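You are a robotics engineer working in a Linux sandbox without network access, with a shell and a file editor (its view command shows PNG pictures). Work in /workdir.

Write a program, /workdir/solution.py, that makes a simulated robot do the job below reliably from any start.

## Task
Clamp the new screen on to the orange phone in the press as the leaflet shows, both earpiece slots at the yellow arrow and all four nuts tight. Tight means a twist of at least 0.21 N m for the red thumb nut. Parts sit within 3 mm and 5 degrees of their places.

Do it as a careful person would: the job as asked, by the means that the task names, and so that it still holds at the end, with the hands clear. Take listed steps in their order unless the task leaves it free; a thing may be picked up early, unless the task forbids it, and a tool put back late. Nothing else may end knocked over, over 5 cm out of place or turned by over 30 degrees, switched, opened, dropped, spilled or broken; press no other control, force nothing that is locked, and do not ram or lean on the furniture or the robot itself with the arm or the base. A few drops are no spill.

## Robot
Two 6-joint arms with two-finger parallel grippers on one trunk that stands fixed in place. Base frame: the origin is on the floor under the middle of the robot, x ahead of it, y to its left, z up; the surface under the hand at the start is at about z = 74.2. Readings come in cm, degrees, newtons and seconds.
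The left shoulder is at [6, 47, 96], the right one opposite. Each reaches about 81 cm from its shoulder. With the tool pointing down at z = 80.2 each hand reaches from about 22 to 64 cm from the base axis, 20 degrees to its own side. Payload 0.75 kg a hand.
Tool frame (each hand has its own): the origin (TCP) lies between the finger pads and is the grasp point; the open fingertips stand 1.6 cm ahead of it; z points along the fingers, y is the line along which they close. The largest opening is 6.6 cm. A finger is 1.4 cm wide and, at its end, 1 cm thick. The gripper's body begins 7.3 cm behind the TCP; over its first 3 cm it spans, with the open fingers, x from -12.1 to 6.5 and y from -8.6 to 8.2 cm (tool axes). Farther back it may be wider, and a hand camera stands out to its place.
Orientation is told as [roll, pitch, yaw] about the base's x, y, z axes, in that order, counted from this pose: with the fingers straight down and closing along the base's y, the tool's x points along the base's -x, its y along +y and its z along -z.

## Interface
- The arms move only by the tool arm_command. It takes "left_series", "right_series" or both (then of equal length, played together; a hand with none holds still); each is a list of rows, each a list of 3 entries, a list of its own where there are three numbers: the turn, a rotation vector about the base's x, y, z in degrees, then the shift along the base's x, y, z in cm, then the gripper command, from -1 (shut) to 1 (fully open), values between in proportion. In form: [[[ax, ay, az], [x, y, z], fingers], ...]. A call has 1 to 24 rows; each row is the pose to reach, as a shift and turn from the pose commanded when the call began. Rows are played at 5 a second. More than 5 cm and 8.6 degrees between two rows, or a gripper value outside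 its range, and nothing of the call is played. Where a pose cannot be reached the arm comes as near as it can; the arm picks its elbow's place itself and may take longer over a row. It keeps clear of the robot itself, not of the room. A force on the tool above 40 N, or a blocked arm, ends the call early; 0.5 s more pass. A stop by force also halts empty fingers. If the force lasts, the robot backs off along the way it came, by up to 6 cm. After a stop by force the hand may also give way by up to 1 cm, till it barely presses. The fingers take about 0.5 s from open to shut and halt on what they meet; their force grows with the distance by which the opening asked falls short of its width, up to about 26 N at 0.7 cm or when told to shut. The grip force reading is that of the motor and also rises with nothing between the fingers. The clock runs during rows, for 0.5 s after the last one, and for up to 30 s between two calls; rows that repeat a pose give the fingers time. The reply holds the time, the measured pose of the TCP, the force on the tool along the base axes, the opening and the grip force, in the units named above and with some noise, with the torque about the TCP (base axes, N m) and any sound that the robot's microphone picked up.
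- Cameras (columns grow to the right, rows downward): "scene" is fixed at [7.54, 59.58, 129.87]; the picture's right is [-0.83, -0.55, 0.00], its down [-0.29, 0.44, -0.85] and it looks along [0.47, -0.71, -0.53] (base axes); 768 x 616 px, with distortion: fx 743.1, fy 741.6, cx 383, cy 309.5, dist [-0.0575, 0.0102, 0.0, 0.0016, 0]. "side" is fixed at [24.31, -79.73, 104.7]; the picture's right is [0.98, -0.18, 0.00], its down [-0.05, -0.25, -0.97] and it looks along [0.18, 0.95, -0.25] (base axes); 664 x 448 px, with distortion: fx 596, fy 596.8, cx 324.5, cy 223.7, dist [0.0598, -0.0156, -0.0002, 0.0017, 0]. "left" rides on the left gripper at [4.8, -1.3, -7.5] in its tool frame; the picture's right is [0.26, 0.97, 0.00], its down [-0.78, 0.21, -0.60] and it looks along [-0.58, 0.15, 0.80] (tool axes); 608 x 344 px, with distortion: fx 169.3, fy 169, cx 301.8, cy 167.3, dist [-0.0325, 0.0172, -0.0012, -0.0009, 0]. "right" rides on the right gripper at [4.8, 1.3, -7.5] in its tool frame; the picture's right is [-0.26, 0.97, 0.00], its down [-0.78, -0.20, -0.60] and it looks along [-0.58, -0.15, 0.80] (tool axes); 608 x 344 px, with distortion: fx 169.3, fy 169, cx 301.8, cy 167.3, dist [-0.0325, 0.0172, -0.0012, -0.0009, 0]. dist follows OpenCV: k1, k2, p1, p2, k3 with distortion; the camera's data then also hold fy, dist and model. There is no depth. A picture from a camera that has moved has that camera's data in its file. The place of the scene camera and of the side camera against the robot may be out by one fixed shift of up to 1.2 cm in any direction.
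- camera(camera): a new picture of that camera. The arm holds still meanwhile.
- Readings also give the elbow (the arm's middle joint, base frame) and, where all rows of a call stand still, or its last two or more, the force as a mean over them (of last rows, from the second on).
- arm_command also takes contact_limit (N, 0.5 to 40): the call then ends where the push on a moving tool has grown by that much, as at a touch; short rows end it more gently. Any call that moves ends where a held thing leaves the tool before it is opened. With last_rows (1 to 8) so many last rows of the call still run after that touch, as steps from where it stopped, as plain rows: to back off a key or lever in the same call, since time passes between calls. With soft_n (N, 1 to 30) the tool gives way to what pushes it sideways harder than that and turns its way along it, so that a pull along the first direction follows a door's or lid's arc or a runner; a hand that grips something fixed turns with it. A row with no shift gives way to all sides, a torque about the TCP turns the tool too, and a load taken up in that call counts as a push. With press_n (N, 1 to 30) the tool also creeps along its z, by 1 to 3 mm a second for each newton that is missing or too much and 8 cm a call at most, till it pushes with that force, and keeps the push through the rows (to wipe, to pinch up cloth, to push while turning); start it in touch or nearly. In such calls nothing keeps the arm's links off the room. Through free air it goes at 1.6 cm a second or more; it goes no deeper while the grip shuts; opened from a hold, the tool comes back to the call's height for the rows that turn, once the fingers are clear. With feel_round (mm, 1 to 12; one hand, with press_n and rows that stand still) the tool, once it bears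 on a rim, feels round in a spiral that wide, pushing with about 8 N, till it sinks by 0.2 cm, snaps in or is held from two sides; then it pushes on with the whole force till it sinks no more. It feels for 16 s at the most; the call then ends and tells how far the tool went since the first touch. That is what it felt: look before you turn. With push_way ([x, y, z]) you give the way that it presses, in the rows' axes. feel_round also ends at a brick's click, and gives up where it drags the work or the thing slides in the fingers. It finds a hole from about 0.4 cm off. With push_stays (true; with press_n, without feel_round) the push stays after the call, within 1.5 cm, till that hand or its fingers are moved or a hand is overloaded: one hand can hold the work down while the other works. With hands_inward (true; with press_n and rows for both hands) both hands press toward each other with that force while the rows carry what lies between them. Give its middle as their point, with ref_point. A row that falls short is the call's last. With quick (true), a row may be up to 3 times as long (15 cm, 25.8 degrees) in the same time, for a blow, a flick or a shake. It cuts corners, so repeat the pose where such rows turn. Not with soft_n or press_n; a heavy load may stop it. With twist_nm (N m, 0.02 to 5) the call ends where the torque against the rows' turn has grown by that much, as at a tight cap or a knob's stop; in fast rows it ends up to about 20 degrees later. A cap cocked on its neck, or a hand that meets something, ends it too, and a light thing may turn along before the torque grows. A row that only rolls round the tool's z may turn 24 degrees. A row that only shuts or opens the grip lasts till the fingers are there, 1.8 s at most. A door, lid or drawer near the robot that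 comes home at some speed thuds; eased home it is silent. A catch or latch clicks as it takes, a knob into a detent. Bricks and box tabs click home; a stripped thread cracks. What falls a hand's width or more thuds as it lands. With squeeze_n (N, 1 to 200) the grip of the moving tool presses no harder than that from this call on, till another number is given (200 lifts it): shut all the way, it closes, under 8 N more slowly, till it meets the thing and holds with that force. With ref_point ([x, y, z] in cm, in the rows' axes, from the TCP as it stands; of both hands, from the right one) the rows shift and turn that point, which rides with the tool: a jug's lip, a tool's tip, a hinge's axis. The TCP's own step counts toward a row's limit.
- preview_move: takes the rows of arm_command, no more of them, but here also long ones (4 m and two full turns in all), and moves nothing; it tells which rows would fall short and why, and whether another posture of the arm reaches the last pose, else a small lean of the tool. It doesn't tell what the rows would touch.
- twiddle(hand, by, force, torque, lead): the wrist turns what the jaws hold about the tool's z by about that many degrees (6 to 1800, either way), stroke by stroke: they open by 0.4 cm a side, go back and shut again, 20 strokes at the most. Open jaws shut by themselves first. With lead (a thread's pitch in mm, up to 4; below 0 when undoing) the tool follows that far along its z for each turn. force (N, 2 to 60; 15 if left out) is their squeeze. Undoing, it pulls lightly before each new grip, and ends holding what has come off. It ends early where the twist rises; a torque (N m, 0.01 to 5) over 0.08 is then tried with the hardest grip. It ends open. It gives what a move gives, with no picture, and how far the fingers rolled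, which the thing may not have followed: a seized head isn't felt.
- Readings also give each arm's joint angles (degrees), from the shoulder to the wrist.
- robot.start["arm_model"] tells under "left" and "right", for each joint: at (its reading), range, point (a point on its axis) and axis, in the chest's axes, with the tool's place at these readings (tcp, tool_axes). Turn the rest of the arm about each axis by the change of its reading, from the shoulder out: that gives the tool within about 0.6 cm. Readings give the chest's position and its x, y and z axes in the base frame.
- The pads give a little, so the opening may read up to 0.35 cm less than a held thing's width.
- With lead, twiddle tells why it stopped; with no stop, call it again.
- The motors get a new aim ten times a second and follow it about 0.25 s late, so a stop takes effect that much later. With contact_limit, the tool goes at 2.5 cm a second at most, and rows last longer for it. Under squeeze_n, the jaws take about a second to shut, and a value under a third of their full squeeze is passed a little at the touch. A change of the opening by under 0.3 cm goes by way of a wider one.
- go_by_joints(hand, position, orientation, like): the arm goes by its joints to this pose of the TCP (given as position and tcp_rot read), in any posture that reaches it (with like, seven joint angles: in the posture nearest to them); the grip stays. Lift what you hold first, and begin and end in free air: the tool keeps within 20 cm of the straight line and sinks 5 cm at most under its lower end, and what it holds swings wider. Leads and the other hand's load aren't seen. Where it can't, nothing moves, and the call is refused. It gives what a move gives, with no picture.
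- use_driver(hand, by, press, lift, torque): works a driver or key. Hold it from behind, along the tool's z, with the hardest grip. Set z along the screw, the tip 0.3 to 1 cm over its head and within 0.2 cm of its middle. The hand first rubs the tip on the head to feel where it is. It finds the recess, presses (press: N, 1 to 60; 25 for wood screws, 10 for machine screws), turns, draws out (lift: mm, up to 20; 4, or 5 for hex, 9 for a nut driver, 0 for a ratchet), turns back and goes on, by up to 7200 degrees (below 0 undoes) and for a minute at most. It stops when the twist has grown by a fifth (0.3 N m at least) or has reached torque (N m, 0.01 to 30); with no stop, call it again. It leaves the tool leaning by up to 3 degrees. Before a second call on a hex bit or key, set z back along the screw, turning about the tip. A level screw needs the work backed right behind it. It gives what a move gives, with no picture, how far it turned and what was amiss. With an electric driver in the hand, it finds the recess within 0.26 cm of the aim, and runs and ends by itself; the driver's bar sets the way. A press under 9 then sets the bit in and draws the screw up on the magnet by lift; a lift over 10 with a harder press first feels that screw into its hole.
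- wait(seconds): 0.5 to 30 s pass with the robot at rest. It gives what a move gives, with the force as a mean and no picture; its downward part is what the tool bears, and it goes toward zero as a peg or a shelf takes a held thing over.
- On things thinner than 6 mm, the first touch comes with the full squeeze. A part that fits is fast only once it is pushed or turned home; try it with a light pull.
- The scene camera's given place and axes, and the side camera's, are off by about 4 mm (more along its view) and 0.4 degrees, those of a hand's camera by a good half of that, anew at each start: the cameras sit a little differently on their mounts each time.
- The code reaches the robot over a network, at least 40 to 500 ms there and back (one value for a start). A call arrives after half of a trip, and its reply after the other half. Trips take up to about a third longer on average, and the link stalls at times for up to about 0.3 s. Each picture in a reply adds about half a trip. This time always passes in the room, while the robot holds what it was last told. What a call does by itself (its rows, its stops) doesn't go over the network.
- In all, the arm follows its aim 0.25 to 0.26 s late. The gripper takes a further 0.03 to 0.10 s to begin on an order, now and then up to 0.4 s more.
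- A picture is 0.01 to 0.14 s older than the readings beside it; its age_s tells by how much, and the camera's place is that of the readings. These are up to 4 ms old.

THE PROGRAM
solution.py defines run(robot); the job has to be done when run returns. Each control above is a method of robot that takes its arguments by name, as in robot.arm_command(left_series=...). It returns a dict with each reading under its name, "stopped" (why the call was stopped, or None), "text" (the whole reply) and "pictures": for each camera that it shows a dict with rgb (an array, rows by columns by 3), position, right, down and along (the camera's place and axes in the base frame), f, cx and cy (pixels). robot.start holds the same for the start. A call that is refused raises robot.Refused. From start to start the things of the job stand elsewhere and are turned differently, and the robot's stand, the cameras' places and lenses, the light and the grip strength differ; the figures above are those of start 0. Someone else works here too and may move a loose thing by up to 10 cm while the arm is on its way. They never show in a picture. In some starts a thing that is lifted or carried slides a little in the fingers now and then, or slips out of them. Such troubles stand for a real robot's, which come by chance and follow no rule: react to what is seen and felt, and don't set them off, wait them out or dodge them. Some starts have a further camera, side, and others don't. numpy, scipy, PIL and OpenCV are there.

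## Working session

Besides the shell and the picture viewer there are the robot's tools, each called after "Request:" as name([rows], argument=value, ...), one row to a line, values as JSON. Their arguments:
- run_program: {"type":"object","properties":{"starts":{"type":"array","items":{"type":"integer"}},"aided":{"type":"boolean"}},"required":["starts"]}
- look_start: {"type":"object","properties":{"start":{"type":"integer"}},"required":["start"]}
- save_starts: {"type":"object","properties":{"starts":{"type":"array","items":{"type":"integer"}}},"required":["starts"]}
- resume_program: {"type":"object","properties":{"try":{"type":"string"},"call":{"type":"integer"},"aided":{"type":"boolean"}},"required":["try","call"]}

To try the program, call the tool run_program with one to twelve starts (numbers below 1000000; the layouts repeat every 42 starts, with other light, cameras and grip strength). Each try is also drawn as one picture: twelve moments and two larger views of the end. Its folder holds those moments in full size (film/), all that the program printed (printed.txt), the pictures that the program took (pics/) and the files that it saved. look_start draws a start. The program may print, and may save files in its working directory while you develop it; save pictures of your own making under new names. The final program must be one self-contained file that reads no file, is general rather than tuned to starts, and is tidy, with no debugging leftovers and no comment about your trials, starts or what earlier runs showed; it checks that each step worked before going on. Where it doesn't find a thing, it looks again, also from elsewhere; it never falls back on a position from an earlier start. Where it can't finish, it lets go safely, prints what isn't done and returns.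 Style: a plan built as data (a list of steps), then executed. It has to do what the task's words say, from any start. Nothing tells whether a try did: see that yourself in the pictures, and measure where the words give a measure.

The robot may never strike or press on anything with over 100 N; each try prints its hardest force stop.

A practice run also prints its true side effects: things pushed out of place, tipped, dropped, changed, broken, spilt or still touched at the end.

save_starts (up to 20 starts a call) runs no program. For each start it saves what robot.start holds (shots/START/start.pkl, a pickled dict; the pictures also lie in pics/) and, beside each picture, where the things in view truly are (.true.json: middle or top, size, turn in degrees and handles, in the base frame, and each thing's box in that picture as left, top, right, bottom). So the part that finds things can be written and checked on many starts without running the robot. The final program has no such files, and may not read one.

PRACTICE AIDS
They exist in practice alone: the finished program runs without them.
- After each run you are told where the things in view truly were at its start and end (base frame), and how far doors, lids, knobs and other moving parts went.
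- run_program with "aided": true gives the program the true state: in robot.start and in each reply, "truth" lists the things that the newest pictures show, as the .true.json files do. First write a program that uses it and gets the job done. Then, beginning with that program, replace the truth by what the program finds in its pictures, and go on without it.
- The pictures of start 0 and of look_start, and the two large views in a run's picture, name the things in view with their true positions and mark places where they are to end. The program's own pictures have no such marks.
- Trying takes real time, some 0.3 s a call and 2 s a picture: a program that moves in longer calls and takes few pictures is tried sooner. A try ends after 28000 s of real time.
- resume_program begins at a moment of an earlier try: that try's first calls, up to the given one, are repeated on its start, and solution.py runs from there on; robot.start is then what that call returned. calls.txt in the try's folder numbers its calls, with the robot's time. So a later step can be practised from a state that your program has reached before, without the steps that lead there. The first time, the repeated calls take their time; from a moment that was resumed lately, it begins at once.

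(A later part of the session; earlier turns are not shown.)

```bash
cd /workdir && sed -n 1,420p solution.py
```

```text
from dataclasses import dataclass, replace
from itertools import chain, groupby, product
from typing import Callable

import cv2
import numpy as np
from scipy.spatial import ConvexHull
from scipy.spatial.transform import Rotation

# Lengths are in cm, angles in degrees, forces in N.  A pose is a 4x4 matrix.

# ---------------------------------------------------------------- geometry

UP = np.array([0.0, 0.0, 1.0])
DOWN_TOOL = np.diag([-1.0, 1.0, -1.0])


def turn(vector):
    return cv2.Rodrigues(np.radians(np.asarray(vector, float)))[0]


def turn_vector(matrix):
    return Rotation.from_matrix(matrix).as_rotvec(degrees=True)


def pose(rot=None, at=(0, 0, 0)):
    m = np.eye(4)
    if rot is not None:
        m[:3, :3] = rot
    m[:3, 3] = at
    return m


def flat(x, y, z, yaw):
    return pose(turn([0, 0, yaw]), (x, y, z))


def inv(m):
    return pose(m[:3, :3].T, -m[:3, :3].T @ m[:3, 3])


def carry(m, points):
    return np.asarray(points, float) @ m[:3, :3].T + m[:3, 3]


def nudged(m, step):
    """The pose shifted by step[:3] and turned about its own origin by step[3:] (outer axes)."""
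    return pose(turn(step[3:]) @ m[:3, :3], m[:3, 3] + step[:3])


def gap(a, b):
    """The step that nudges pose a to pose b."""
    return np.r_[b[:3, 3] - a[:3, 3], turn_vector(b[:3, :3] @ a[:3, :3].T)]


def lever(point, pivot):
    """Maps a nudge about the pivot to the nudge of something that lies at the point."""
    m = np.eye(6)
    m[:3, 3:] = np.radians(np.cross(np.eye(3), point - pivot).T)
    return m


def raised(m, height):
    return pose(m[:3, :3], m[:3, 3] + height * UP)


def spun(m, angle):
    return m @ flat(0, 0, 0, angle)


def yaw_of(m):
    return np.degrees(np.arctan2(m[1, 0], m[0, 0]))


def wrap(angle, period=360.0):
    return (angle + period / 2) % period - period / 2


def unit(v):
    v = np.asarray(v, float)
    return v / np.maximum(np.linalg.norm(v, axis=-1, keepdims=True), 1e-9)


def squared_up(matrix):
    u, _, vt = np.linalg.svd(matrix)
    return u @ vt


def box(x0, x1, y0, y1, radius=0.0):
    """Counter-clockwise outline of a rectangle, with round corners if a radius is given."""
    corners = [(x1, y1, 0), (x0, y1, 90), (x0, y0, 180), (x1, y0, 270)]
    if not radius:
        return np.array([c[:2] for c in corners], float)
    points = []
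    for x, y, start in corners:
        middle = np.radians(start + 45)
        centre = np.array([x, y]) - radius * np.sign([np.cos(middle), np.sin(middle)])
        angles = np.radians(start + np.array([0, 30, 60, 90]))
        points += list(centre + radius * np.c_[np.cos(angles), np.sin(angles)])
    return np.array(points)


def ring(x, y, radius, count=16):
    angles = np.arange(count) * 2 * np.pi / count
    return np.c_[x + radius * np.cos(angles), y + radius * np.sin(angles)]


def prism(outline, bottom, top):
    return np.vstack([np.c_[outline, np.full(len(outline), z)] for z in (bottom, top)])


def skin(outline, bottom, top):
    """Points about a centimetre apart over the sides and the top of an upright prism."""
    rim = np.vstack([np.linspace(a, b, int(np.linalg.norm(b - a)) + 1, endpoint=False)
                     for a, b in zip(outline, np.roll(outline, -1, 0))])
    middle = rim.mean(0)
    layers = [(rim, z) for z in np.linspace(bottom, top, int(top - bottom) + 2)]
    layers += [(middle + share * (rim[::2] - middle), top) for share in (0.3, 0.65) if len(rim) > 12]
    return np.vstack([np.c_[points, np.full(len(points), z)] for points, z in layers])


class Solid:
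    """A convex body."""

    def __init__(self, corners):
        self.corners = np.asarray(corners, float)
        self.planes = np.unique(ConvexHull(self.corners).equations.round(5), axis=0)

    def hides(self, eye, points):
        """Which points lie behind the body, seen from the eye (all in the body's frame)."""
        start = self.planes[:, :3] @ eye + self.planes[:, 3]
        rate = (points - eye) @ self.planes[:, :3].T
        at = -start / np.where(np.abs(rate) < 1e-9, 1e-9, rate)
        enter = np.where(rate < 0, at, 0).max(1)
        leave = np.where(rate >= 0, at, 0.995).min(1)
        return enter < np.minimum(leave, 0.995)

    def clearance(self, points):
        return (points @ self.planes[:, :3].T + self.planes[:, 3]).max(1)

    def top(self, place, points):
        """The height of the body's top over or under each point, with the body at a place; 0 beside it."""
        normals = self.planes[:, :3] @ place[:3, :3].T
        rise = np.where(np.abs(normals[:, 2]) < 1e-6, 1e-6, normals[:, 2])
        heights = (normals @ place[:3, 3] - self.planes[:, 3] - points[..., :2] @ normals[:, :2].T) / rise
        top = heights[..., rise > 0].min(-1)
        return np.where(top > heights[..., rise < 0].max(-1), top, 0.0)


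def hidden(eye, points, bodies):
    """Which points lie behind one of some bodies (solid, pose), seen from the eye."""
    behind = np.zeros(len(points), bool)
    for solid, place in bodies:
        back = inv(place)
        behind |= solid.hides(carry(back, eye), carry(back, points))
    return behind

# ------------------------------------------------------------------- parts
# Each part has its origin in the middle of its underside and its x along its length,
# toward the earpiece slot (on the press: toward the arrow).

TABLE = 74.2
BRIGHT = np.array([1, 1, 1]) / 3
REDDER = np.array([1.0, 0, 0])
WARMER = np.array([0.6, 0, -0.6])
RUDDIER = np.array([0.7, -0.35, -0.35])
YELLOWER = np.array([0, 0.8, -0.8])


class Outline:
    """A closed line in a level plane, across which a mix of the colours falls outward.

    With a bottom it is the silhouette of an upright prism."""

    def __init__(self, corners, top, mix, bottom=None, spacing=0.3, weight=1.0):
        points, normals = [], []
        for a, b in zip(corners, np.roll(corners, -1, 0)):
            length = np.linalg.norm(b - a)
            along = (b - a) / length
            trim = 0.12 if length > 0.7 else 0.0
            count = max(1, round((length - 2 * trim) / spacing))
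            for s in trim + (np.arange(count) + 0.5) / count * (length - 2 * trim):
                points.append([*(a + s * along), top])
                normals.append([along[1], -along[0], 0])
        self.points, self.normals = np.array(points), np.array(normals)
        self.corners, self.mix, self.bottom, self.weight = corners, mix, bottom, weight

    def seen_from(self, eye):
        points, normals, ways = self.points, self.normals, np.cross(UP, self.normals)
        if self.bottom is not None:
            top = points[0, 2]
            facing = ((eye - points) * normals).sum(1) > 0
            upper, lower = facing != (eye[2] > top), facing != (eye[2] < self.bottom)
            points = np.vstack([points[upper], points[lower] + (self.bottom - top) * UP])
            normals = np.vstack([normals[upper] + UP, normals[lower] - UP])
            ways = np.vstack([ways[upper], ways[lower]])
            rungs = int((top - self.bottom) / 0.3) - 1
            if rungs > 2 and facing.any():
                rays = self.corners - eye[:2]
                ahead = rays.mean(0)
                angles = np.arctan2(rays @ [-ahead[1], ahead[0]], rays @ ahead)
                for k, sign in ((angles.argmax(), 1), (angles.argmin(), -1)):
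                    heights = np.linspace(self.bottom + 0.2, top - 0.2, rungs)
                    points = np.vstack([points, np.c_[np.tile(self.corners[k], (rungs, 1)), heights]])
                    normals = np.vstack([normals, np.tile(sign * unit([-rays[k, 1], rays[k, 0], 0]), (rungs, 1))])
                    ways = np.vstack([ways, np.tile(UP, (rungs, 1))])
        return points, normals, np.tile(self.mix, (len(points), 1)), np.full(len(points), self.weight), ways


class Post:
    """The two flanks of an upright cylinder."""

    def __init__(self, x, y, radius, bottom, top, mix, count=6):
        self.points = np.c_[np.tile([x, y], (count, 1)), np.linspace(bottom, top, count)]
        self.radius, self.mix = radius, mix

    def seen_from(self, eye):
        side = unit(np.cross(UP, eye - self.points))
        normals = np.vstack([side, -side])
        count = len(normals)
        return (np.tile(self.points, (2, 1)) + self.radius * normals, normals,
                np.tile(self.mix, (count, 1)), np.ones(count), np.tile(UP, (count, 1)))


class Strokes:
    """Straight stretches of a dark body's silhouette."""

    def __init__(self, stretches, inside):
        points, ways = [], []
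        for a, b in np.array(stretches, float):
            count = round(np.linalg.norm(b - a) / 0.25)
            points += [a + (b - a) * (k + 1) / (count + 1) for k in range(count)]
            ways += [unit(b - a)] * count
        self.points, self.ways, self.inside = np.array(points), np.array(ways), np.array(inside)

    def seen_from(self, eye):
        normals = unit(np.cross(self.ways, eye - self.points))
        normals *= np.sign(((self.points - self.inside) * normals).sum(1))[:, None]
        count = len(normals)
        return self.points, normals, np.tile(-BRIGHT, (count, 1)), np.ones(count), self.ways


class Frozen:
    """Edges that have been worked out for one place of the eye."""

    def __init__(self, place, points, normals, mixes, weights, ways):
        self.columns = carry(place, points), normals @ place[:3, :3].T, mixes, weights, ways @ place[:3, :3].T

    def seen_from(self, eye):
        return self.columns


class Part:
    """The edges that a part shows, and its bulk as upright prisms (outline, bottom, top)."""

    def __init__(self, outlines, bulk=(), period=360.0, opaque=None, screens=()):
        self.outlines = outlines
        self.period = period    # the least turn after which it looks the same; 0 if it is round
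        self.screens = screens  # bodies that hide its own outlines
        self.solids = [Solid(prism(*block)) for block in bulk]
        self.opaque = self.solids if opaque is None else opaque
        self.cloud = np.vstack([np.zeros((1, 3))] + [skin(*block) for block in bulk])
        self.radius = np.linalg.norm(self.cloud[:, :2], axis=1).max()

    def edges(self, eye):
        """Points, outward normals, colour mixes, weights and directions of the edges that the eye sees."""
        columns = [np.concatenate(c) for c in zip(*(o.seen_from(eye) for o in self.outlines))]
        seen = np.ones(len(columns[0]), bool)
        for solid in self.screens:
            seen &= ~solid.hides(eye, columns[0])
        return [c[seen] for c in columns]


DECK = 1.5
STUD_TOP = 4.7
STUDS = np.array([(5.05, 4.45), (-5.05, -4.45), (-5.05, 4.45), (5.05, -4.45)])
STUD_BULK = [(ring(x, y, 0.38, 8), DECK, STUD_TOP) for x, y in STUDS]
BRACKET_BULK = [(box(*sorted((sx * x0, sx * 6.75)), *sorted((sy * y0, sy * 3.45))), DECK, 2.25)
                for sx in (1, -1) for sy in (1, -1) for x0, y0 in ((5.15, 2.95), (6.25, 1.85))]
PRESS_BULK = [(box(-8.6, 8.6, -6, 6), 0, DECK)] + STUD_BULK
PRESS = Part([Outline(box(-8.6, 8.6, -5.98, 5.98), DECK, REDDER),
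              Outline(np.array([(8.535, 0), (7.09, 1.66), (7.09, -1.66)]), DECK, WARMER, spacing=0.15),
              Outline(box(-6.07, 6.07, -2.735, 2.735), DECK + 0.14, -BRIGHT)]
             + [Post(x, y, 0.387, DECK + 0.3, DECK + 1.3, -BRIGHT) for x, y in STUDS],
             PRESS_BULK, screens=[Solid(prism(*block)) for block in STUD_BULK + BRACKET_BULK])
PHONE = Part([Outline(box(-6.2, 6.2, -2.91, 2.91, 0.6), 0.8, WARMER, bottom=0.5),
              Outline(box(2.075, 4.677, 0.0, 1.975), 0.59, REDDER),
              Outline(box(-4.353, 1.315, -2.08, 2.08), 0.56, -BRIGHT),
              Outline(box(-4.63, 1.95, -1.517, -1.035), 0.53, WARMER)],
             [(box(-6.2, 6.2, -2.9, 2.9), 0, 0.8)])
SCREEN = Part([Outline(box(-6.2, 6.2, -2.9, 2.9, 0.6), 0.5, REDDER, bottom=0.31),
               Outline(box(-5.097, 5.097, -2.597, 2.597), 0.5, -BRIGHT)],
              [(box(-6.2, 6.2, -2.9, 2.9), 0, 0.5)], period=180.0)
HANDLE_BULK = (box(-2.5, 2.5, -0.85, 0.85), 1.2, 3.6)
HANDLE_EDGE = Outline(box(-2.56, 2.56, -0.871, 0.871, 0.27), 3.6, -BRIGHT, bottom=1.42, spacing=0.2)
HANDLE = Part([HANDLE_EDGE], [HANDLE_BULK], period=180.0)  # all of the clear plate that shows well over the press
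PLATE = Part([Outline(box(-7, 7, -5.6, 5.6, 0.5), 1.2, 1.5 * WARMER, bottom=0.47, weight=0.6), HANDLE_EDGE],
             [(box(-7, 7, -5.6, 5.6), 0, 1.2), HANDLE_BULK], period=180.0,
             opaque=HANDLE.solids, screens=[Solid(prism(box(-2.3, 2.3, -0.7, 0.7), 1.6, 3.4))])
NUT = Part([Outline(ring(0, 0, 1.385, 32), 1.7, RUDDIER, bottom=0.48),
            Outline(ring(0, 0, 0.8, 20), 0.48, YELLOWER, bottom=0.0, weight=0.7)]
           + [Outline(ring(0, 0, 0.422, 12), z, -REDDER, weight=0.7) for z in (0.0, 1.7)],
           [(ring(0, 0, 1.4, 12), 0, 1.7)], period=0.0,
           screens=[Solid(prism(ring(0, 0, 1.34), 0.49, 1.69)), Solid(prism(ring(0, 0, 0.77), 0.01, 0.5))])
UPSIDE_DOWN = pose(turn([180, 0, 0]), (0, 0, 1.7))  # a nut that has tumbled, in a level frame under it
ON_SIDE = pose(turn([90, 0, 0]), (0, 1.1, 1.35))
CANTED = pose(turn([38.7, 0, 0]), (0, 0.53, 0.5))  # on the edges of its collar and its rim
NUT_MIDDLE = 0.85 * UP
NUT_WITH_ROOM = Part([], [(ring(0, 0, 3.5, 8), 0, 2.8)], period=0.0)
NUT_ON_SIDE = Part([], [(box(-1.4, 1.4, -0.6, 1.1), 0, 2.8)])
REST = Part([], [(box(-5, 5, -2.5, 2.5), 0, 1.2)])

# ------------------------------------------------------------------ vision

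MOUNT = {hand: pose(squared_up(np.array([[-0.2555 * s, -0.7755, -0.5775],
                                         [0.967, -0.205 * s, -0.153 * s],
                                         [0.0, -0.5975, 0.802]])), at)
         for hand, s, at in (('right', 1, (4.77, 1.26, -7.49)), ('left', -1, (4.76, -1.29, -7.59)))}
FINGER_TIP = Solid([(x, y, 1.8) for x in (0.9, -0.5) for y in (-0.12, 0.45)]
                   + [(x, y, -3) for x in (2.25, -1.7) for y in (-0.12, 1.9)])
FINGER_ROOT = Solid([(x, y, z) for y in (-0.12, 2.5)
                     for x, z in ((2.25, -3), (-1.7, -3), (2.95, -4.2), (2.95, -5.2), (2.2, -6.5), (-1.9, -6.5))])
CARRIAGE = Solid(prism(box(-1.9, 2.3, -0.12, 6.0), -7.6, -6.4))


def finger_solids(opening):
    """The fingers' bodies with their places in the tool's frame."""
    places = [pose(np.diag([1.0, s, 1.0]), (0, s * opening / 2, 0)) for s in (1, -1)]
    return [(solid, place) for place in places for solid in (FINGER_TIP, FINGER_ROOT, CARRIAGE)]


def finger_edges(opening):
    """The silhouettes of the fingers' ends, as a part in the tool's frame."""
    line = np.array([(-0.94, 0.195, -1), (-0.055, -0.03, 1.6), (0.893, -0.01, 1.6), (0.862, 0.25, 1.6),
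                     (1.4, 1.317, -1), (0.8, 0.25, 0.3)]) + (0, opening / 2, 0) + (-0.035, 0, -0.04)
    return Part([Strokes([c[0:2], c[1:3], c[3:5]], c[5]) for c in (line, line * (1, -1, 1))])


class View:
    """A picture, the best guess of its camera's pose, and the bodies that block its sight."""

    def __init__(self, picture, camera=None):
        self.camera = camera
        self.rgb = picture['rgb'].astype(np.float32)
        self.focal = np.array([picture['f'], picture.get('fy', picture['f'])])
        self.centre = np.array([picture['cx'], picture['cy']])
        self.dist = picture.get('dist', np.zeros(5))
        axes = squared_up(np.c_[picture['right'], picture['down'], picture['along']])
        self.told = pose(axes, picture['position'])
        self.pose = self.told
        self.blocks = []  # (solid, its pose in the camera's frame)

    def pixels(self, points):
        local = carry(inv(self.pose), points)
        depth = np.maximum(local[..., 2], 0.05)
        x, y = np.clip(local[..., 0] / depth, -3, 3), np.clip(local[..., 1] / depth, -3, 3)
        k1, k2, p1, p2, k3 = self.dist
        r = x * x + y * y
        scale = 1 + r * (k1 + r * (k2 + r * k3))
        bent = np.stack([x * scale + 2 * p1 * x * y + p2 * (r + 2 * x * x),
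                         y * scale + p1 * (r + 2 * y * y) + 2 * p2 * x * y], -1)
        return bent * self.focal + self.centre

    def sees(self, points, also=()):
        """Which points are in the picture and hidden by nothing; also: more (solid, world pose)."""
        at = self.pixels(points)
        local = carry(inv(self.pose), points)
        seen = (local[:, 2] > 1) & (at > 3).all(1) & (at < np.array(self.rgb.shape[1::-1]) - 4).all(1)
        seen[seen] = ~hidden(np.zeros(3), local[seen], self.blocks) & ~hidden(self.pose[:3, 3], points[seen], also)
        return seen

    def colours(self, at, smooth=cv2.INTER_LINEAR):
        at = at.astype(np.float32)
        return cv2.remap(self.rgb, at[..., 0], at[..., 1], smooth, borderMode=cv2.BORDER_REPLICATE)


def scan(view, part, centre, reach, lie, yaws, cell=0.25, keep=3):
    """The likeliest poses of a part within reach of a point: it lies as given, turned by one of the yaws."""
    span = int(np.ceil(reach / cell))
    margin = int(np.ceil(np.linalg.norm(carry(lie, part.cloud)[:, :2], axis=1).max() / cell)) + 3
    steps = np.arange(-span - margin, span + margin + 1) * cell
    grid = np.stack([*np.meshgrid(steps, steps), np.zeros((len(steps),) * 2)], -1) + centre
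    slopes, maps = {}, {}

    def edge_map(level, mix, sector):
        if level not in slopes:
            points = grid + level * 0.2 * UP
            image = cv2.GaussianBlur(view.colours(view.pixels(points)), (0, 0), 0.6)
            coarse = points[::2, ::2]
            seen = view.sees(coarse.reshape(-1, 3)).reshape(coarse.shape[:2]).astype(np.uint8)
            seen = cv2.erode(cv2.resize(seen, image.shape[:2], interpolation=cv2.INTER_NEAREST), np.ones((3, 3)))
            slopes[level] = (*np.gradient(image, axis=(1, 0)), seen > 0)
        if (level, mix, sector) not in maps:
            across, along, seen = slopes[level]
            gx, gy = across @ np.float32(mix), along @ np.float32(mix)
            c, s = np.cos(sector * np.pi / 12), np.sin(sector * np.pi / 12)
            fall = -(gx * c + gy * s) - np.abs(gy * c - gx * s)
            score = cv2.dilate(np.clip(fall / 9, 0, 1).astype(np.float32), np.ones((2, 2)))
            score = np.where(seen, cv2.blur(score, (2, 2), anchor=(0, 0)), np.float32(0.3))
            maps[level, mix, sector] = score
        return maps[level, mix, sector]

    size = 2 * span + 1
    scores = np.zeros((len(yaws), size, size), np.float32)
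    for total, yaw in zip(scores, yaws):
        place, eye = flat(0, 0, 0, yaw) @ lie, view.pose[:3, 3] - centre
        points, normals, mixes, weights, ways = part.edges(carry(inv(place), eye))
        every = 2 if len(points) > 150 else 1
        points = carry(place, points[::every])
        across = np.cross(ways[::every] @ place[:3, :3].T, points - eye)
        across *= np.sign((across @ place[:3, :3] * normals[::every]).sum(1))[:, None]
        sectors = np.round(np.arctan2(across[:, 1], across[:, 0]) * 12 / np.pi).astype(int) % 24
        cells = np.round(points[:, :2] / cell).astype(int) + margin
        weights = weights[::every] / weights[::every].sum()
        for (i, j), z, mix, sector, weight in zip(cells, points[:, 2], mixes[::every], sectors, weights):
            total += np.float32(weight) * edge_map(round(z / 0.2), tuple(mix), sector)[j:j + size, i:i + size]
    found = []
    for _ in range(keep):
        k, j, i = np.unravel_index(scores.argmax(), scores.shape)
        found.append(flat(centre[0] + (i - span) * cell, centre[1] + (j - span) * cell, centre[2], yaws[k]) @ lie)
```

Request:
run_program(starts=[211,256,301,346,391,436])

```text
start 211: the program ran to its end; ended at 1000 s after 639 calls; force stops 0; side effects: none; picture: runs/043_start211/film.png
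truly, at the start (base frame, cm): screen press middle [42.7, 16.1, 76.5], turned 88.0 degrees; orange phone middle [47.1, 35.0, 74.6], turned -135.0 degrees; new phone screen middle [60.3, 28.7, 75.6], turned 92.0 degrees; clear press plate middle [59.6, 9.9, 76.0], turned 10.0 degrees; red thumb nut middle [39.7, -10.2, 75.0], turned 22.0 degrees; red thumb nut middle [42.9, -3.7, 75.0], turned -86.0 degrees; red thumb nut middle [55.8, -1.7, 75.0], turned 115.0 degrees; red thumb nut middle [49.1, -1.7, 75.0], turned -20.0 degrees; screen rest middle [60.3, 28.7, 74.8], turned -88.0 degrees; new port board middle [44.0, 52.0, 75.6], turned 0.0 degrees; board rest middle [44.0, 52.0, 74.8], turned -90.0 degrees
truly, at the end (base frame, cm): screen press middle [42.1, 16.0, 76.5], turned 85.0 degrees; orange phone middle [42.1, 16.0, 76.4], turned 85.0 degrees; new phone screen middle [42.1, 16.1, 76.8], turned 85.0 degrees; clear press plate middle [42.2, 15.9, 78.8], turned -95.0 degrees; red thumb nut middle [37.3, 11.4, 78.9], turned 54.0 degrees; red thumb nut middle [38.2, 21.4, 78.9], turned 121.0 degrees; red thumb nut middle [46.9, 20.6, 78.9], turned 33.0 degrees; red thumb nut middle [46.0, 10.6, 78.9], turned 15.0 degrees; yellow cloth middle [38.2, -44.7, 75.8]; new port board middle [44.0, 52.0, 75.6], turned 0.0 degrees; board rest middle [44.0, 52.0, 74.8], turned -90.0 degrees; blue tray middle [60.5, -45.5, 75.5], turned -90.0 degrees; yellow scrap tray middle [60.5, 52.0, 75.1], turned -90.0 degrees; screen rest middle [60.3, 28.7, 74.8], turned -88.0 degrees
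Done.

start 256: the program ran to its end; ended at 1081 s after 666 calls; force stops 0; side effects: none; picture: runs/043_start256/film.png
truly, at the start (base frame, cm): screen press middle [40.2, 2.0, 76.5], turned -98.0 degrees; orange phone middle [41.4, 20.7, 74.6], turned -61.0 degrees; new phone screen middle [58.1, 19.9, 75.6], turned 79.0 degrees; clear press plate middle [56.4, 2.8, 76.0], turned -85.0 degrees; red thumb nut middle [35.5, -18.4, 75.0], turned -42.0 degrees; red thumb nut middle [42.6, -20.1, 75.0], turned -73.0 degrees; red thumb nut middle [37.0, -11.9, 75.0], turned 48.0 degrees; red thumb nut middle [52.5, -11.1, 75.0], turned -158.0 degrees; screen rest middle [58.1, 19.9, 74.8], turned -101.0 degrees; press leaflet middle [74.9, 4.0, 87.3], turned -90.0 degrees; new port board middle [39.0, 47.0, 75.6], turned 0.0 degrees; board rest middle [39.0, 47.0, 74.8], turned -90.0 degrees; yellow cloth middle [33.2, -49.7, 75.8]; yellow scrap tray middle [55.5, 47.0, 75.1], turned -90.0 degrees; blue tray middle [55.5, -50.5, 75.5], turned -90.0 degrees
truly, at the end (base frame, cm): screen press middle [39.7, 2.1, 76.5], turned -96.0 degrees; orange phone middle [39.7, 2.0, 76.4], turned -96.0 degrees; new phone screen middle [39.7, 2.0, 76.8], turned -96.0 degrees; clear press plate middle [39.6, 2.0, 78.8], turned -96.0 degrees; red thumb nut middle [35.9, 7.5, 78.9], turned 144.0 degrees; red thumb nut middle [43.5, -3.4, 78.9], turned 94.0 degrees; red thumb nut middle [44.6, 6.6, 78.9], turned -52.0 degrees; red thumb nut middle [34.8, -2.4, 78.9], turned -172.0 degrees; yellow cloth middle [33.2, -49.7, 75.8]; new port board middle [39.0, 47.0, 75.6], turned 0.0 degrees; board rest middle [39.0, 47.0, 74.8], turned -90.0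 degrees; yellow scrap tray middle [55.5, 47.0, 75.1], turned -90.0 degrees; blue tray middle [55.5, -50.5, 75.5], turned -90.0 degrees; screen rest middle [58.1, 19.9, 74.8], turned -101.0 degrees; burnt port board middle [58.0, 60.0, 74.4], turned -10.0 degrees
Done.

start 301: the program ran to its end; ended at 1645 s after 1024 calls; force stops 0; side effects: none; picture: runs/043_start301/film.png
truly, at the start (base frame, cm): screen press middle [41.2, 6.3, 76.5], turned -99.0 degrees; orange phone middle [41.9, 28.1, 74.6], turned -68.0 degrees; new phone screen middle [55.2, 20.2, 75.6], turned 89.0 degrees; clear press plate middle [56.3, 4.7, 76.0], turned 83.0 degrees; red thumb nut middle [41.2, -11.3, 75.0], turned -37.0 degrees; red thumb nut middle [37.2, -18.9, 75.0], turned 94.0 degrees; red thumb nut middle [48.4, -10.4, 75.0], turned 10.0 degrees; red thumb nut middle [53.2, -19.2, 75.0], turned -52.0 degrees; screen rest middle [55.2, 20.2, 74.8], turned -91.0 degrees
truly, at the end (base frame, cm): screen press middle [39.6, 7.2, 76.5], turned -98.0 degrees; orange phone middle [39.6, 7.2, 76.4], turned -98.0 degrees; new phone screen middle [39.6, 7.2, 76.8], turned -99.0 degrees; clear press plate middle [39.5, 7.2, 78.8], turned 82.0 degrees; red thumb nut middle [35.9, 12.8, 78.9], turned -107.0 degrees; red thumb nut middle [43.2, 1.7, 78.9], turned -157.0 degrees; red thumb nut middle [44.6, 11.6, 78.9], turned 100.0 degrees; red thumb nut middle [34.5, 2.9, 78.9], turned -122.0 degrees; yellow cloth middle [33.2, -49.7, 75.8]; new port board middle [39.0, 47.0, 75.6], turned 0.0 degrees; board rest middle [39.0, 47.0, 74.8], turned -90.0 degrees; yellow scrap tray middle [55.5, 47.0, 75.1], turned -90.0 degrees; blue tray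 middle [55.5, -50.5, 75.5], turned -90.0 degrees; screen rest middle [55.2, 20.2, 74.8], turned -91.0 degrees; burnt port board middle [58.0, 60.0, 74.4], turned -10.0 degrees
lay the screen on the phone: the screen does not lie in its place
lay the screen on the phone: the screen does not lie in its place
lay the screen on the phone: the screen does not lie in its place
lay the screen on the phone: the screen does not lie in its place
lay the screen on the phone: the screen does not lie in its place
lay the screen on the phone: the screen does not lie in its place
lay the screen on the phone: the screen does not lie in its place
Done.

start 346: the program ran to its end; ended at 1412 s after 748 calls; force stops 1, the hardest at 40 N; side effects: none; picture: runs/043_start346/film.png
truly, at the start (base frame, cm): screen press middle [41.5, -2.5, 76.5], turned -94.0 degrees; orange phone middle [40.5, 16.8, 74.6], turned -4.0 degrees; new phone screen middle [54.1, 17.5, 75.6], turned 74.0 degrees; clear press plate middle [55.7, -1.2, 76.0], turned -88.0 degrees; red thumb nut middle [45.3, -25.0, 75.0], turned -171.0 degrees; red thumb nut middle [40.2, -30.6, 74.8], turned -180.0 degrees; red thumb nut middle [45.0, -17.1, 75.0], turned -91.0 degrees; red thumb nut middle [52.6, -17.4, 75.0], turned -166.0 degrees; screen rest middle [54.1, 17.5, 74.8], turned -106.0 degrees; yellow cloth middle [33.2, -54.7, 75.8]; new port board middle [39.0, 42.0, 75.6], turned 0.0 degrees; board rest middle [39.0, 42.0, 74.8], turned -90.0 degrees; blue tray middle [55.5, -55.5, 75.5], turned -90.0 degrees; press leaflet middle [74.6, 0.8, 87.3], turned -90.0 degrees
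truly, at the end (base frame, cm): screen press middle [40.2, -2.4, 76.5], turned -92.0 degrees; orange phone middle [40.2, -2.4, 76.4], turned -92.0 degrees; new phone screen middle [40.2, -2.4, 76.8], turned -92.0 degrees; clear press plate middle [40.2, -2.3, 78.8], turned -92.0 degrees; red thumb nut middle [44.4, -7.5, 78.9], turned -70.0 degrees; red thumb nut middle [36.0, 2.8, 78.9], turned 35.0 degrees; red thumb nut middle [44.8, 2.5, 78.9], turned -78.0 degrees; red thumb nut middle [35.7, -7.2, 78.9], turned 105.0 degrees; new port board middle [39.0, 42.0, 75.6], turned 0.0 degrees; board rest middle [39.0, 42.0, 74.8], turned -90.0 degrees; yellow cloth middle [33.2, -54.7, 75.8]; yellow scrap tray middle [55.5, 42.0, 75.1], turned -90.0 degrees; blue tray middle [55.5, -55.5, 75.5], turned -90.0 degrees; burnt port board middle [58.0, 55.0, 74.4], turned -10.0 degrees; screen rest middle [54.1, 17.5, 74.8], turned -106.0 degrees
tighten the nuts crosswise: the left arm was stopped: stopped in row 4 (left hand): the force on the tool passed its limit at 40 N (the readings are from after the stop); the commanded pose is now the measured one
Done.

start 391: the program ran to its end; ended at 1519 s after 809 calls; force stops 0; side effects: none; picture: runs/043_start391/film.png
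truly, at the start (base frame, cm): screen press middle [42.3, 0.9, 76.5], turned -91.0 degrees; orange phone middle [41.3, 23.4, 74.6], turned -122.0 degrees; new phone screen middle [58.4, 21.0, 75.6], turned 98.0 degrees; clear press plate middle [57.0, 0.5, 76.0], turned -85.0 degrees; red thumb nut middle [37.9, -12.8, 75.0], turned 107.0 degrees; red thumb nut middle [35.0, -23.9, 75.0], turned -52.0 degrees; red thumb nut middle [55.0, -18.7, 75.0], turned -122.0 degrees; red thumb nut middle [50.4, -24.9, 75.0], turned -14.0 degrees; screen rest middle [58.4, 21.0, 74.8], turned -82.0 degrees; new port board middle [39.0, 47.0, 75.6], turned 0.0 degrees; board rest middle [39.0, 47.0, 74.8], turned -90.0 degrees; yellow cloth middle [33.2, -49.7, 75.8]
truly, at the end (base frame, cm): screen press middle [42.0, 0.9, 76.5], turned -91.0 degrees; orange phone middle [42.0, 0.9, 76.4], turned -91.0 degrees; new phone screen middle [42.1, 0.8, 76.8], turned -91.0 degrees; clear press plate middle [42.1, 0.8, 78.8], turned -91.0 degrees; red thumb nut middle [46.3, -4.2, 78.9], turned -144.0 degrees; red thumb nut middle [37.7, 6.0, 78.9], turned 125.0 degrees; red thumb nut middle [46.5, 5.8, 78.9], turned -110.0 degrees; red thumb nut middle [37.5, -4.0, 78.9], turned -132.0 degrees; yellow cloth middle [33.2, -49.7, 75.8]; new port board middle [39.0, 47.0, 75.6], turned 0.0 degrees; board rest middle [39.0, 47.0, 74.8], turned -90.0 degrees; yellow scrap tray middle [55.5, 47.0, 75.1], turned -90.0 degrees; blue tray middle [55.5, -50.5, 75.5], turned -90.0 degrees; screen rest middle [58.4, 21.0, 74.8], turned -82.0 degrees; burnt port board middle [58.0, 60.0, 74.4], turned -10.0 degrees
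lay the screen on the phone: the left arm was stopped: stopped in row 3 (left hand): the held thing left the tool; the commanded pose is now the measured one
lay the screen on the phone: the left arm was stopped: stopped in row 12 (left hand): the held thing left the tool; the commanded pose is now the measured one
screw a nut on to stud 3: the right arm was stopped: stopped in row 11 (right hand): the held thing left the tool; the commanded pose is now the measured one
screw a nut on to stud 4: the right arm was stopped: stopped in row 9 (right hand): the held thing left the tool; the commanded pose is now the measured one
Done.

start 436: the program ran to its end; ended at 1353 s after 782 calls; force stops 0; side effects: none; picture: runs/043_start436/film.png
truly, at the start (base frame, cm): screen press middle [41.4, 3.9, 76.5], turned -86.0 degrees; orange phone middle [37.8, 26.1, 74.6], turned -89.0 degrees; new phone screen middle [51.7, 25.1, 75.6], turned 53.0 degrees; clear press plate middle [56.1, -3.9, 76.0], turned -92.0 degrees; red thumb nut middle [44.6, -10.9, 75.0], turned -47.0 degrees; red thumb nut middle [42.6, -21.3, 75.0], turned -100.0 degrees; red thumb nut middle [36.5, -14.9, 75.0], turned 46.0 degrees; red thumb nut middle [51.8, -18.1, 75.0], turned -135.0 degrees; screen rest middle [51.7, 25.1, 74.8], turned -127.0 degrees; new port board middle [39.0, 47.0, 75.6], turned 0.0 degrees; board rest middle [39.0, 47.0, 74.8], turned -90.0 degrees
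truly, at the end (base frame, cm): screen press middle [40.7, 3.7, 76.5], turned -85.0 degrees; orange phone middle [40.6, 3.7, 76.4], turned -85.0 degrees; new phone screen middle [40.6, 3.7, 76.8], turned -86.0 degrees; clear press plate middle [40.7, 3.8, 78.8], turned -86.0 degrees; red thumb nut middle [36.7, -1.6, 78.9], turned -33.0 degrees; red thumb nut middle [35.9, 8.3, 78.9], turned -28.0 degrees; red thumb nut middle [45.5, -0.9, 78.9], turned 111.0 degrees; red thumb nut middle [44.6, 9.0, 78.9], turned -88.0 degrees; yellow cloth middle [33.2, -49.7, 75.8]; new port board middle [39.0, 47.0, 75.6], turned 0.0 degrees; board rest middle [39.0, 47.0, 74.8], turned -90.0 degrees; yellow scrap tray middle [55.5, 47.0, 75.1], turned -90.0 degrees; screen rest middle [51.7, 25.1, 74.8], turned -127.0 degrees; blue tray middle [55.5, -50.5, 75.5], turned -90.0 degrees
Done.
```

View /workdir/runs/043_start301/film.png

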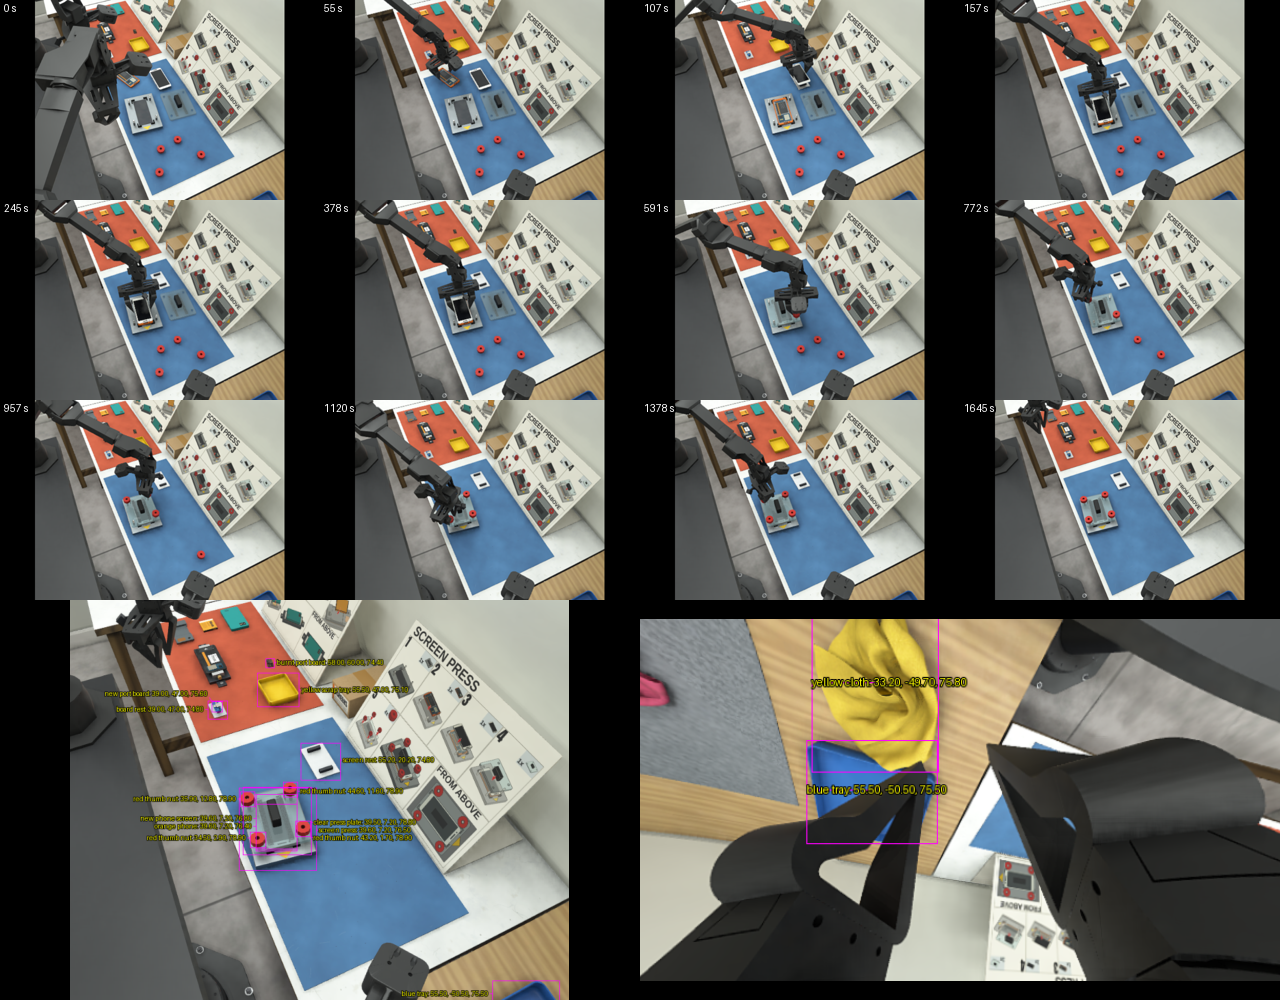

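```bash
cd /workdir && ls runs/043_start301 runs/043_start301/film; ls runs/043_start301/pics | wc -l; head -c 1500 runs/043_start301/calls.txt
```

```text
runs/043_start301:
calls.txt
film
film.png
pics
printed.txt
solution.py

runs/043_start301/film:
00_0s.png
01_55s.png
02_107s.png
03_157s.png
04_245s.png
05_378s.png
06_591s.png
07_772s.png
08_957s.png
09_1120s.png
10_1378s.png
11_1645s.png
392
1 0.8 s camera
2 12.6 s camera
3 17.6 s arm_command
4 20.1 s arm_command
5 20.2 s camera
6 23.4 s arm_command
7 23.5 s camera
8 28.0 s arm_command
9 28.1 s camera
10 31.9 s arm_command
11 34.8 s arm_command
12 35.0 s camera
13 38.4 s arm_command
14 38.5 s camera
15 42.9 s arm_command
16 43.0 s camera
17 48.2 s arm_command
18 50.9 s arm_command
19 51.0 s camera
20 52.8 s arm_command
21 53.0 s camera
22 55.4 s arm_command
23 56.7 s arm_command
24 57.7 s arm_command
25 57.9 s camera
26 59.7 s arm_command
27 61.1 s arm_command
28 61.3 s camera
29 62.4 s arm_command
30 65.8 s arm_command
31 67.3 s arm_command
32 67.4 s camera
33 68.8 s arm_command
34 69.0 s camera
35 71.4 s arm_command
36 73.7 s arm_command
37 75.9 s arm_command
38 77.4 s arm_command
39 77.5 s camera
40 79.0 s arm_command
41 80.8 s arm_command
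42 81.0 s camera
43 83.7 s arm_command
44 88.4 s arm_command
45 92.6 s arm_command
46 92.8 s camera
47 94.6 s arm_command
48 94.7 s camera
49 97.1 s arm_command
50 99.4 s arm_command
51 100.7 s arm_command
52 101.7 s arm_command
53 101.9 s camera
54 103.9 s arm_command
55 105.4 s arm_command
56 105.5 s camera
57 106.9 s arm_command
58 112.0 s arm_command
59 116.6 s arm_command
60 118.1 s arm_command
61 118.2 s camera
62 119.6 s arm_command
63 119.8 s camera
64 122.2 s arm_command
65 124.5 s arm_command
66 126.7 s arm_command
67 129.0 s arm_command
68 131.3 s arm_command
69 133.6 s arm_command
70 134.8 s arm_command
71 134.9 s camera
72 137.0 s arm_command
73 138.9 s arm_comm
```

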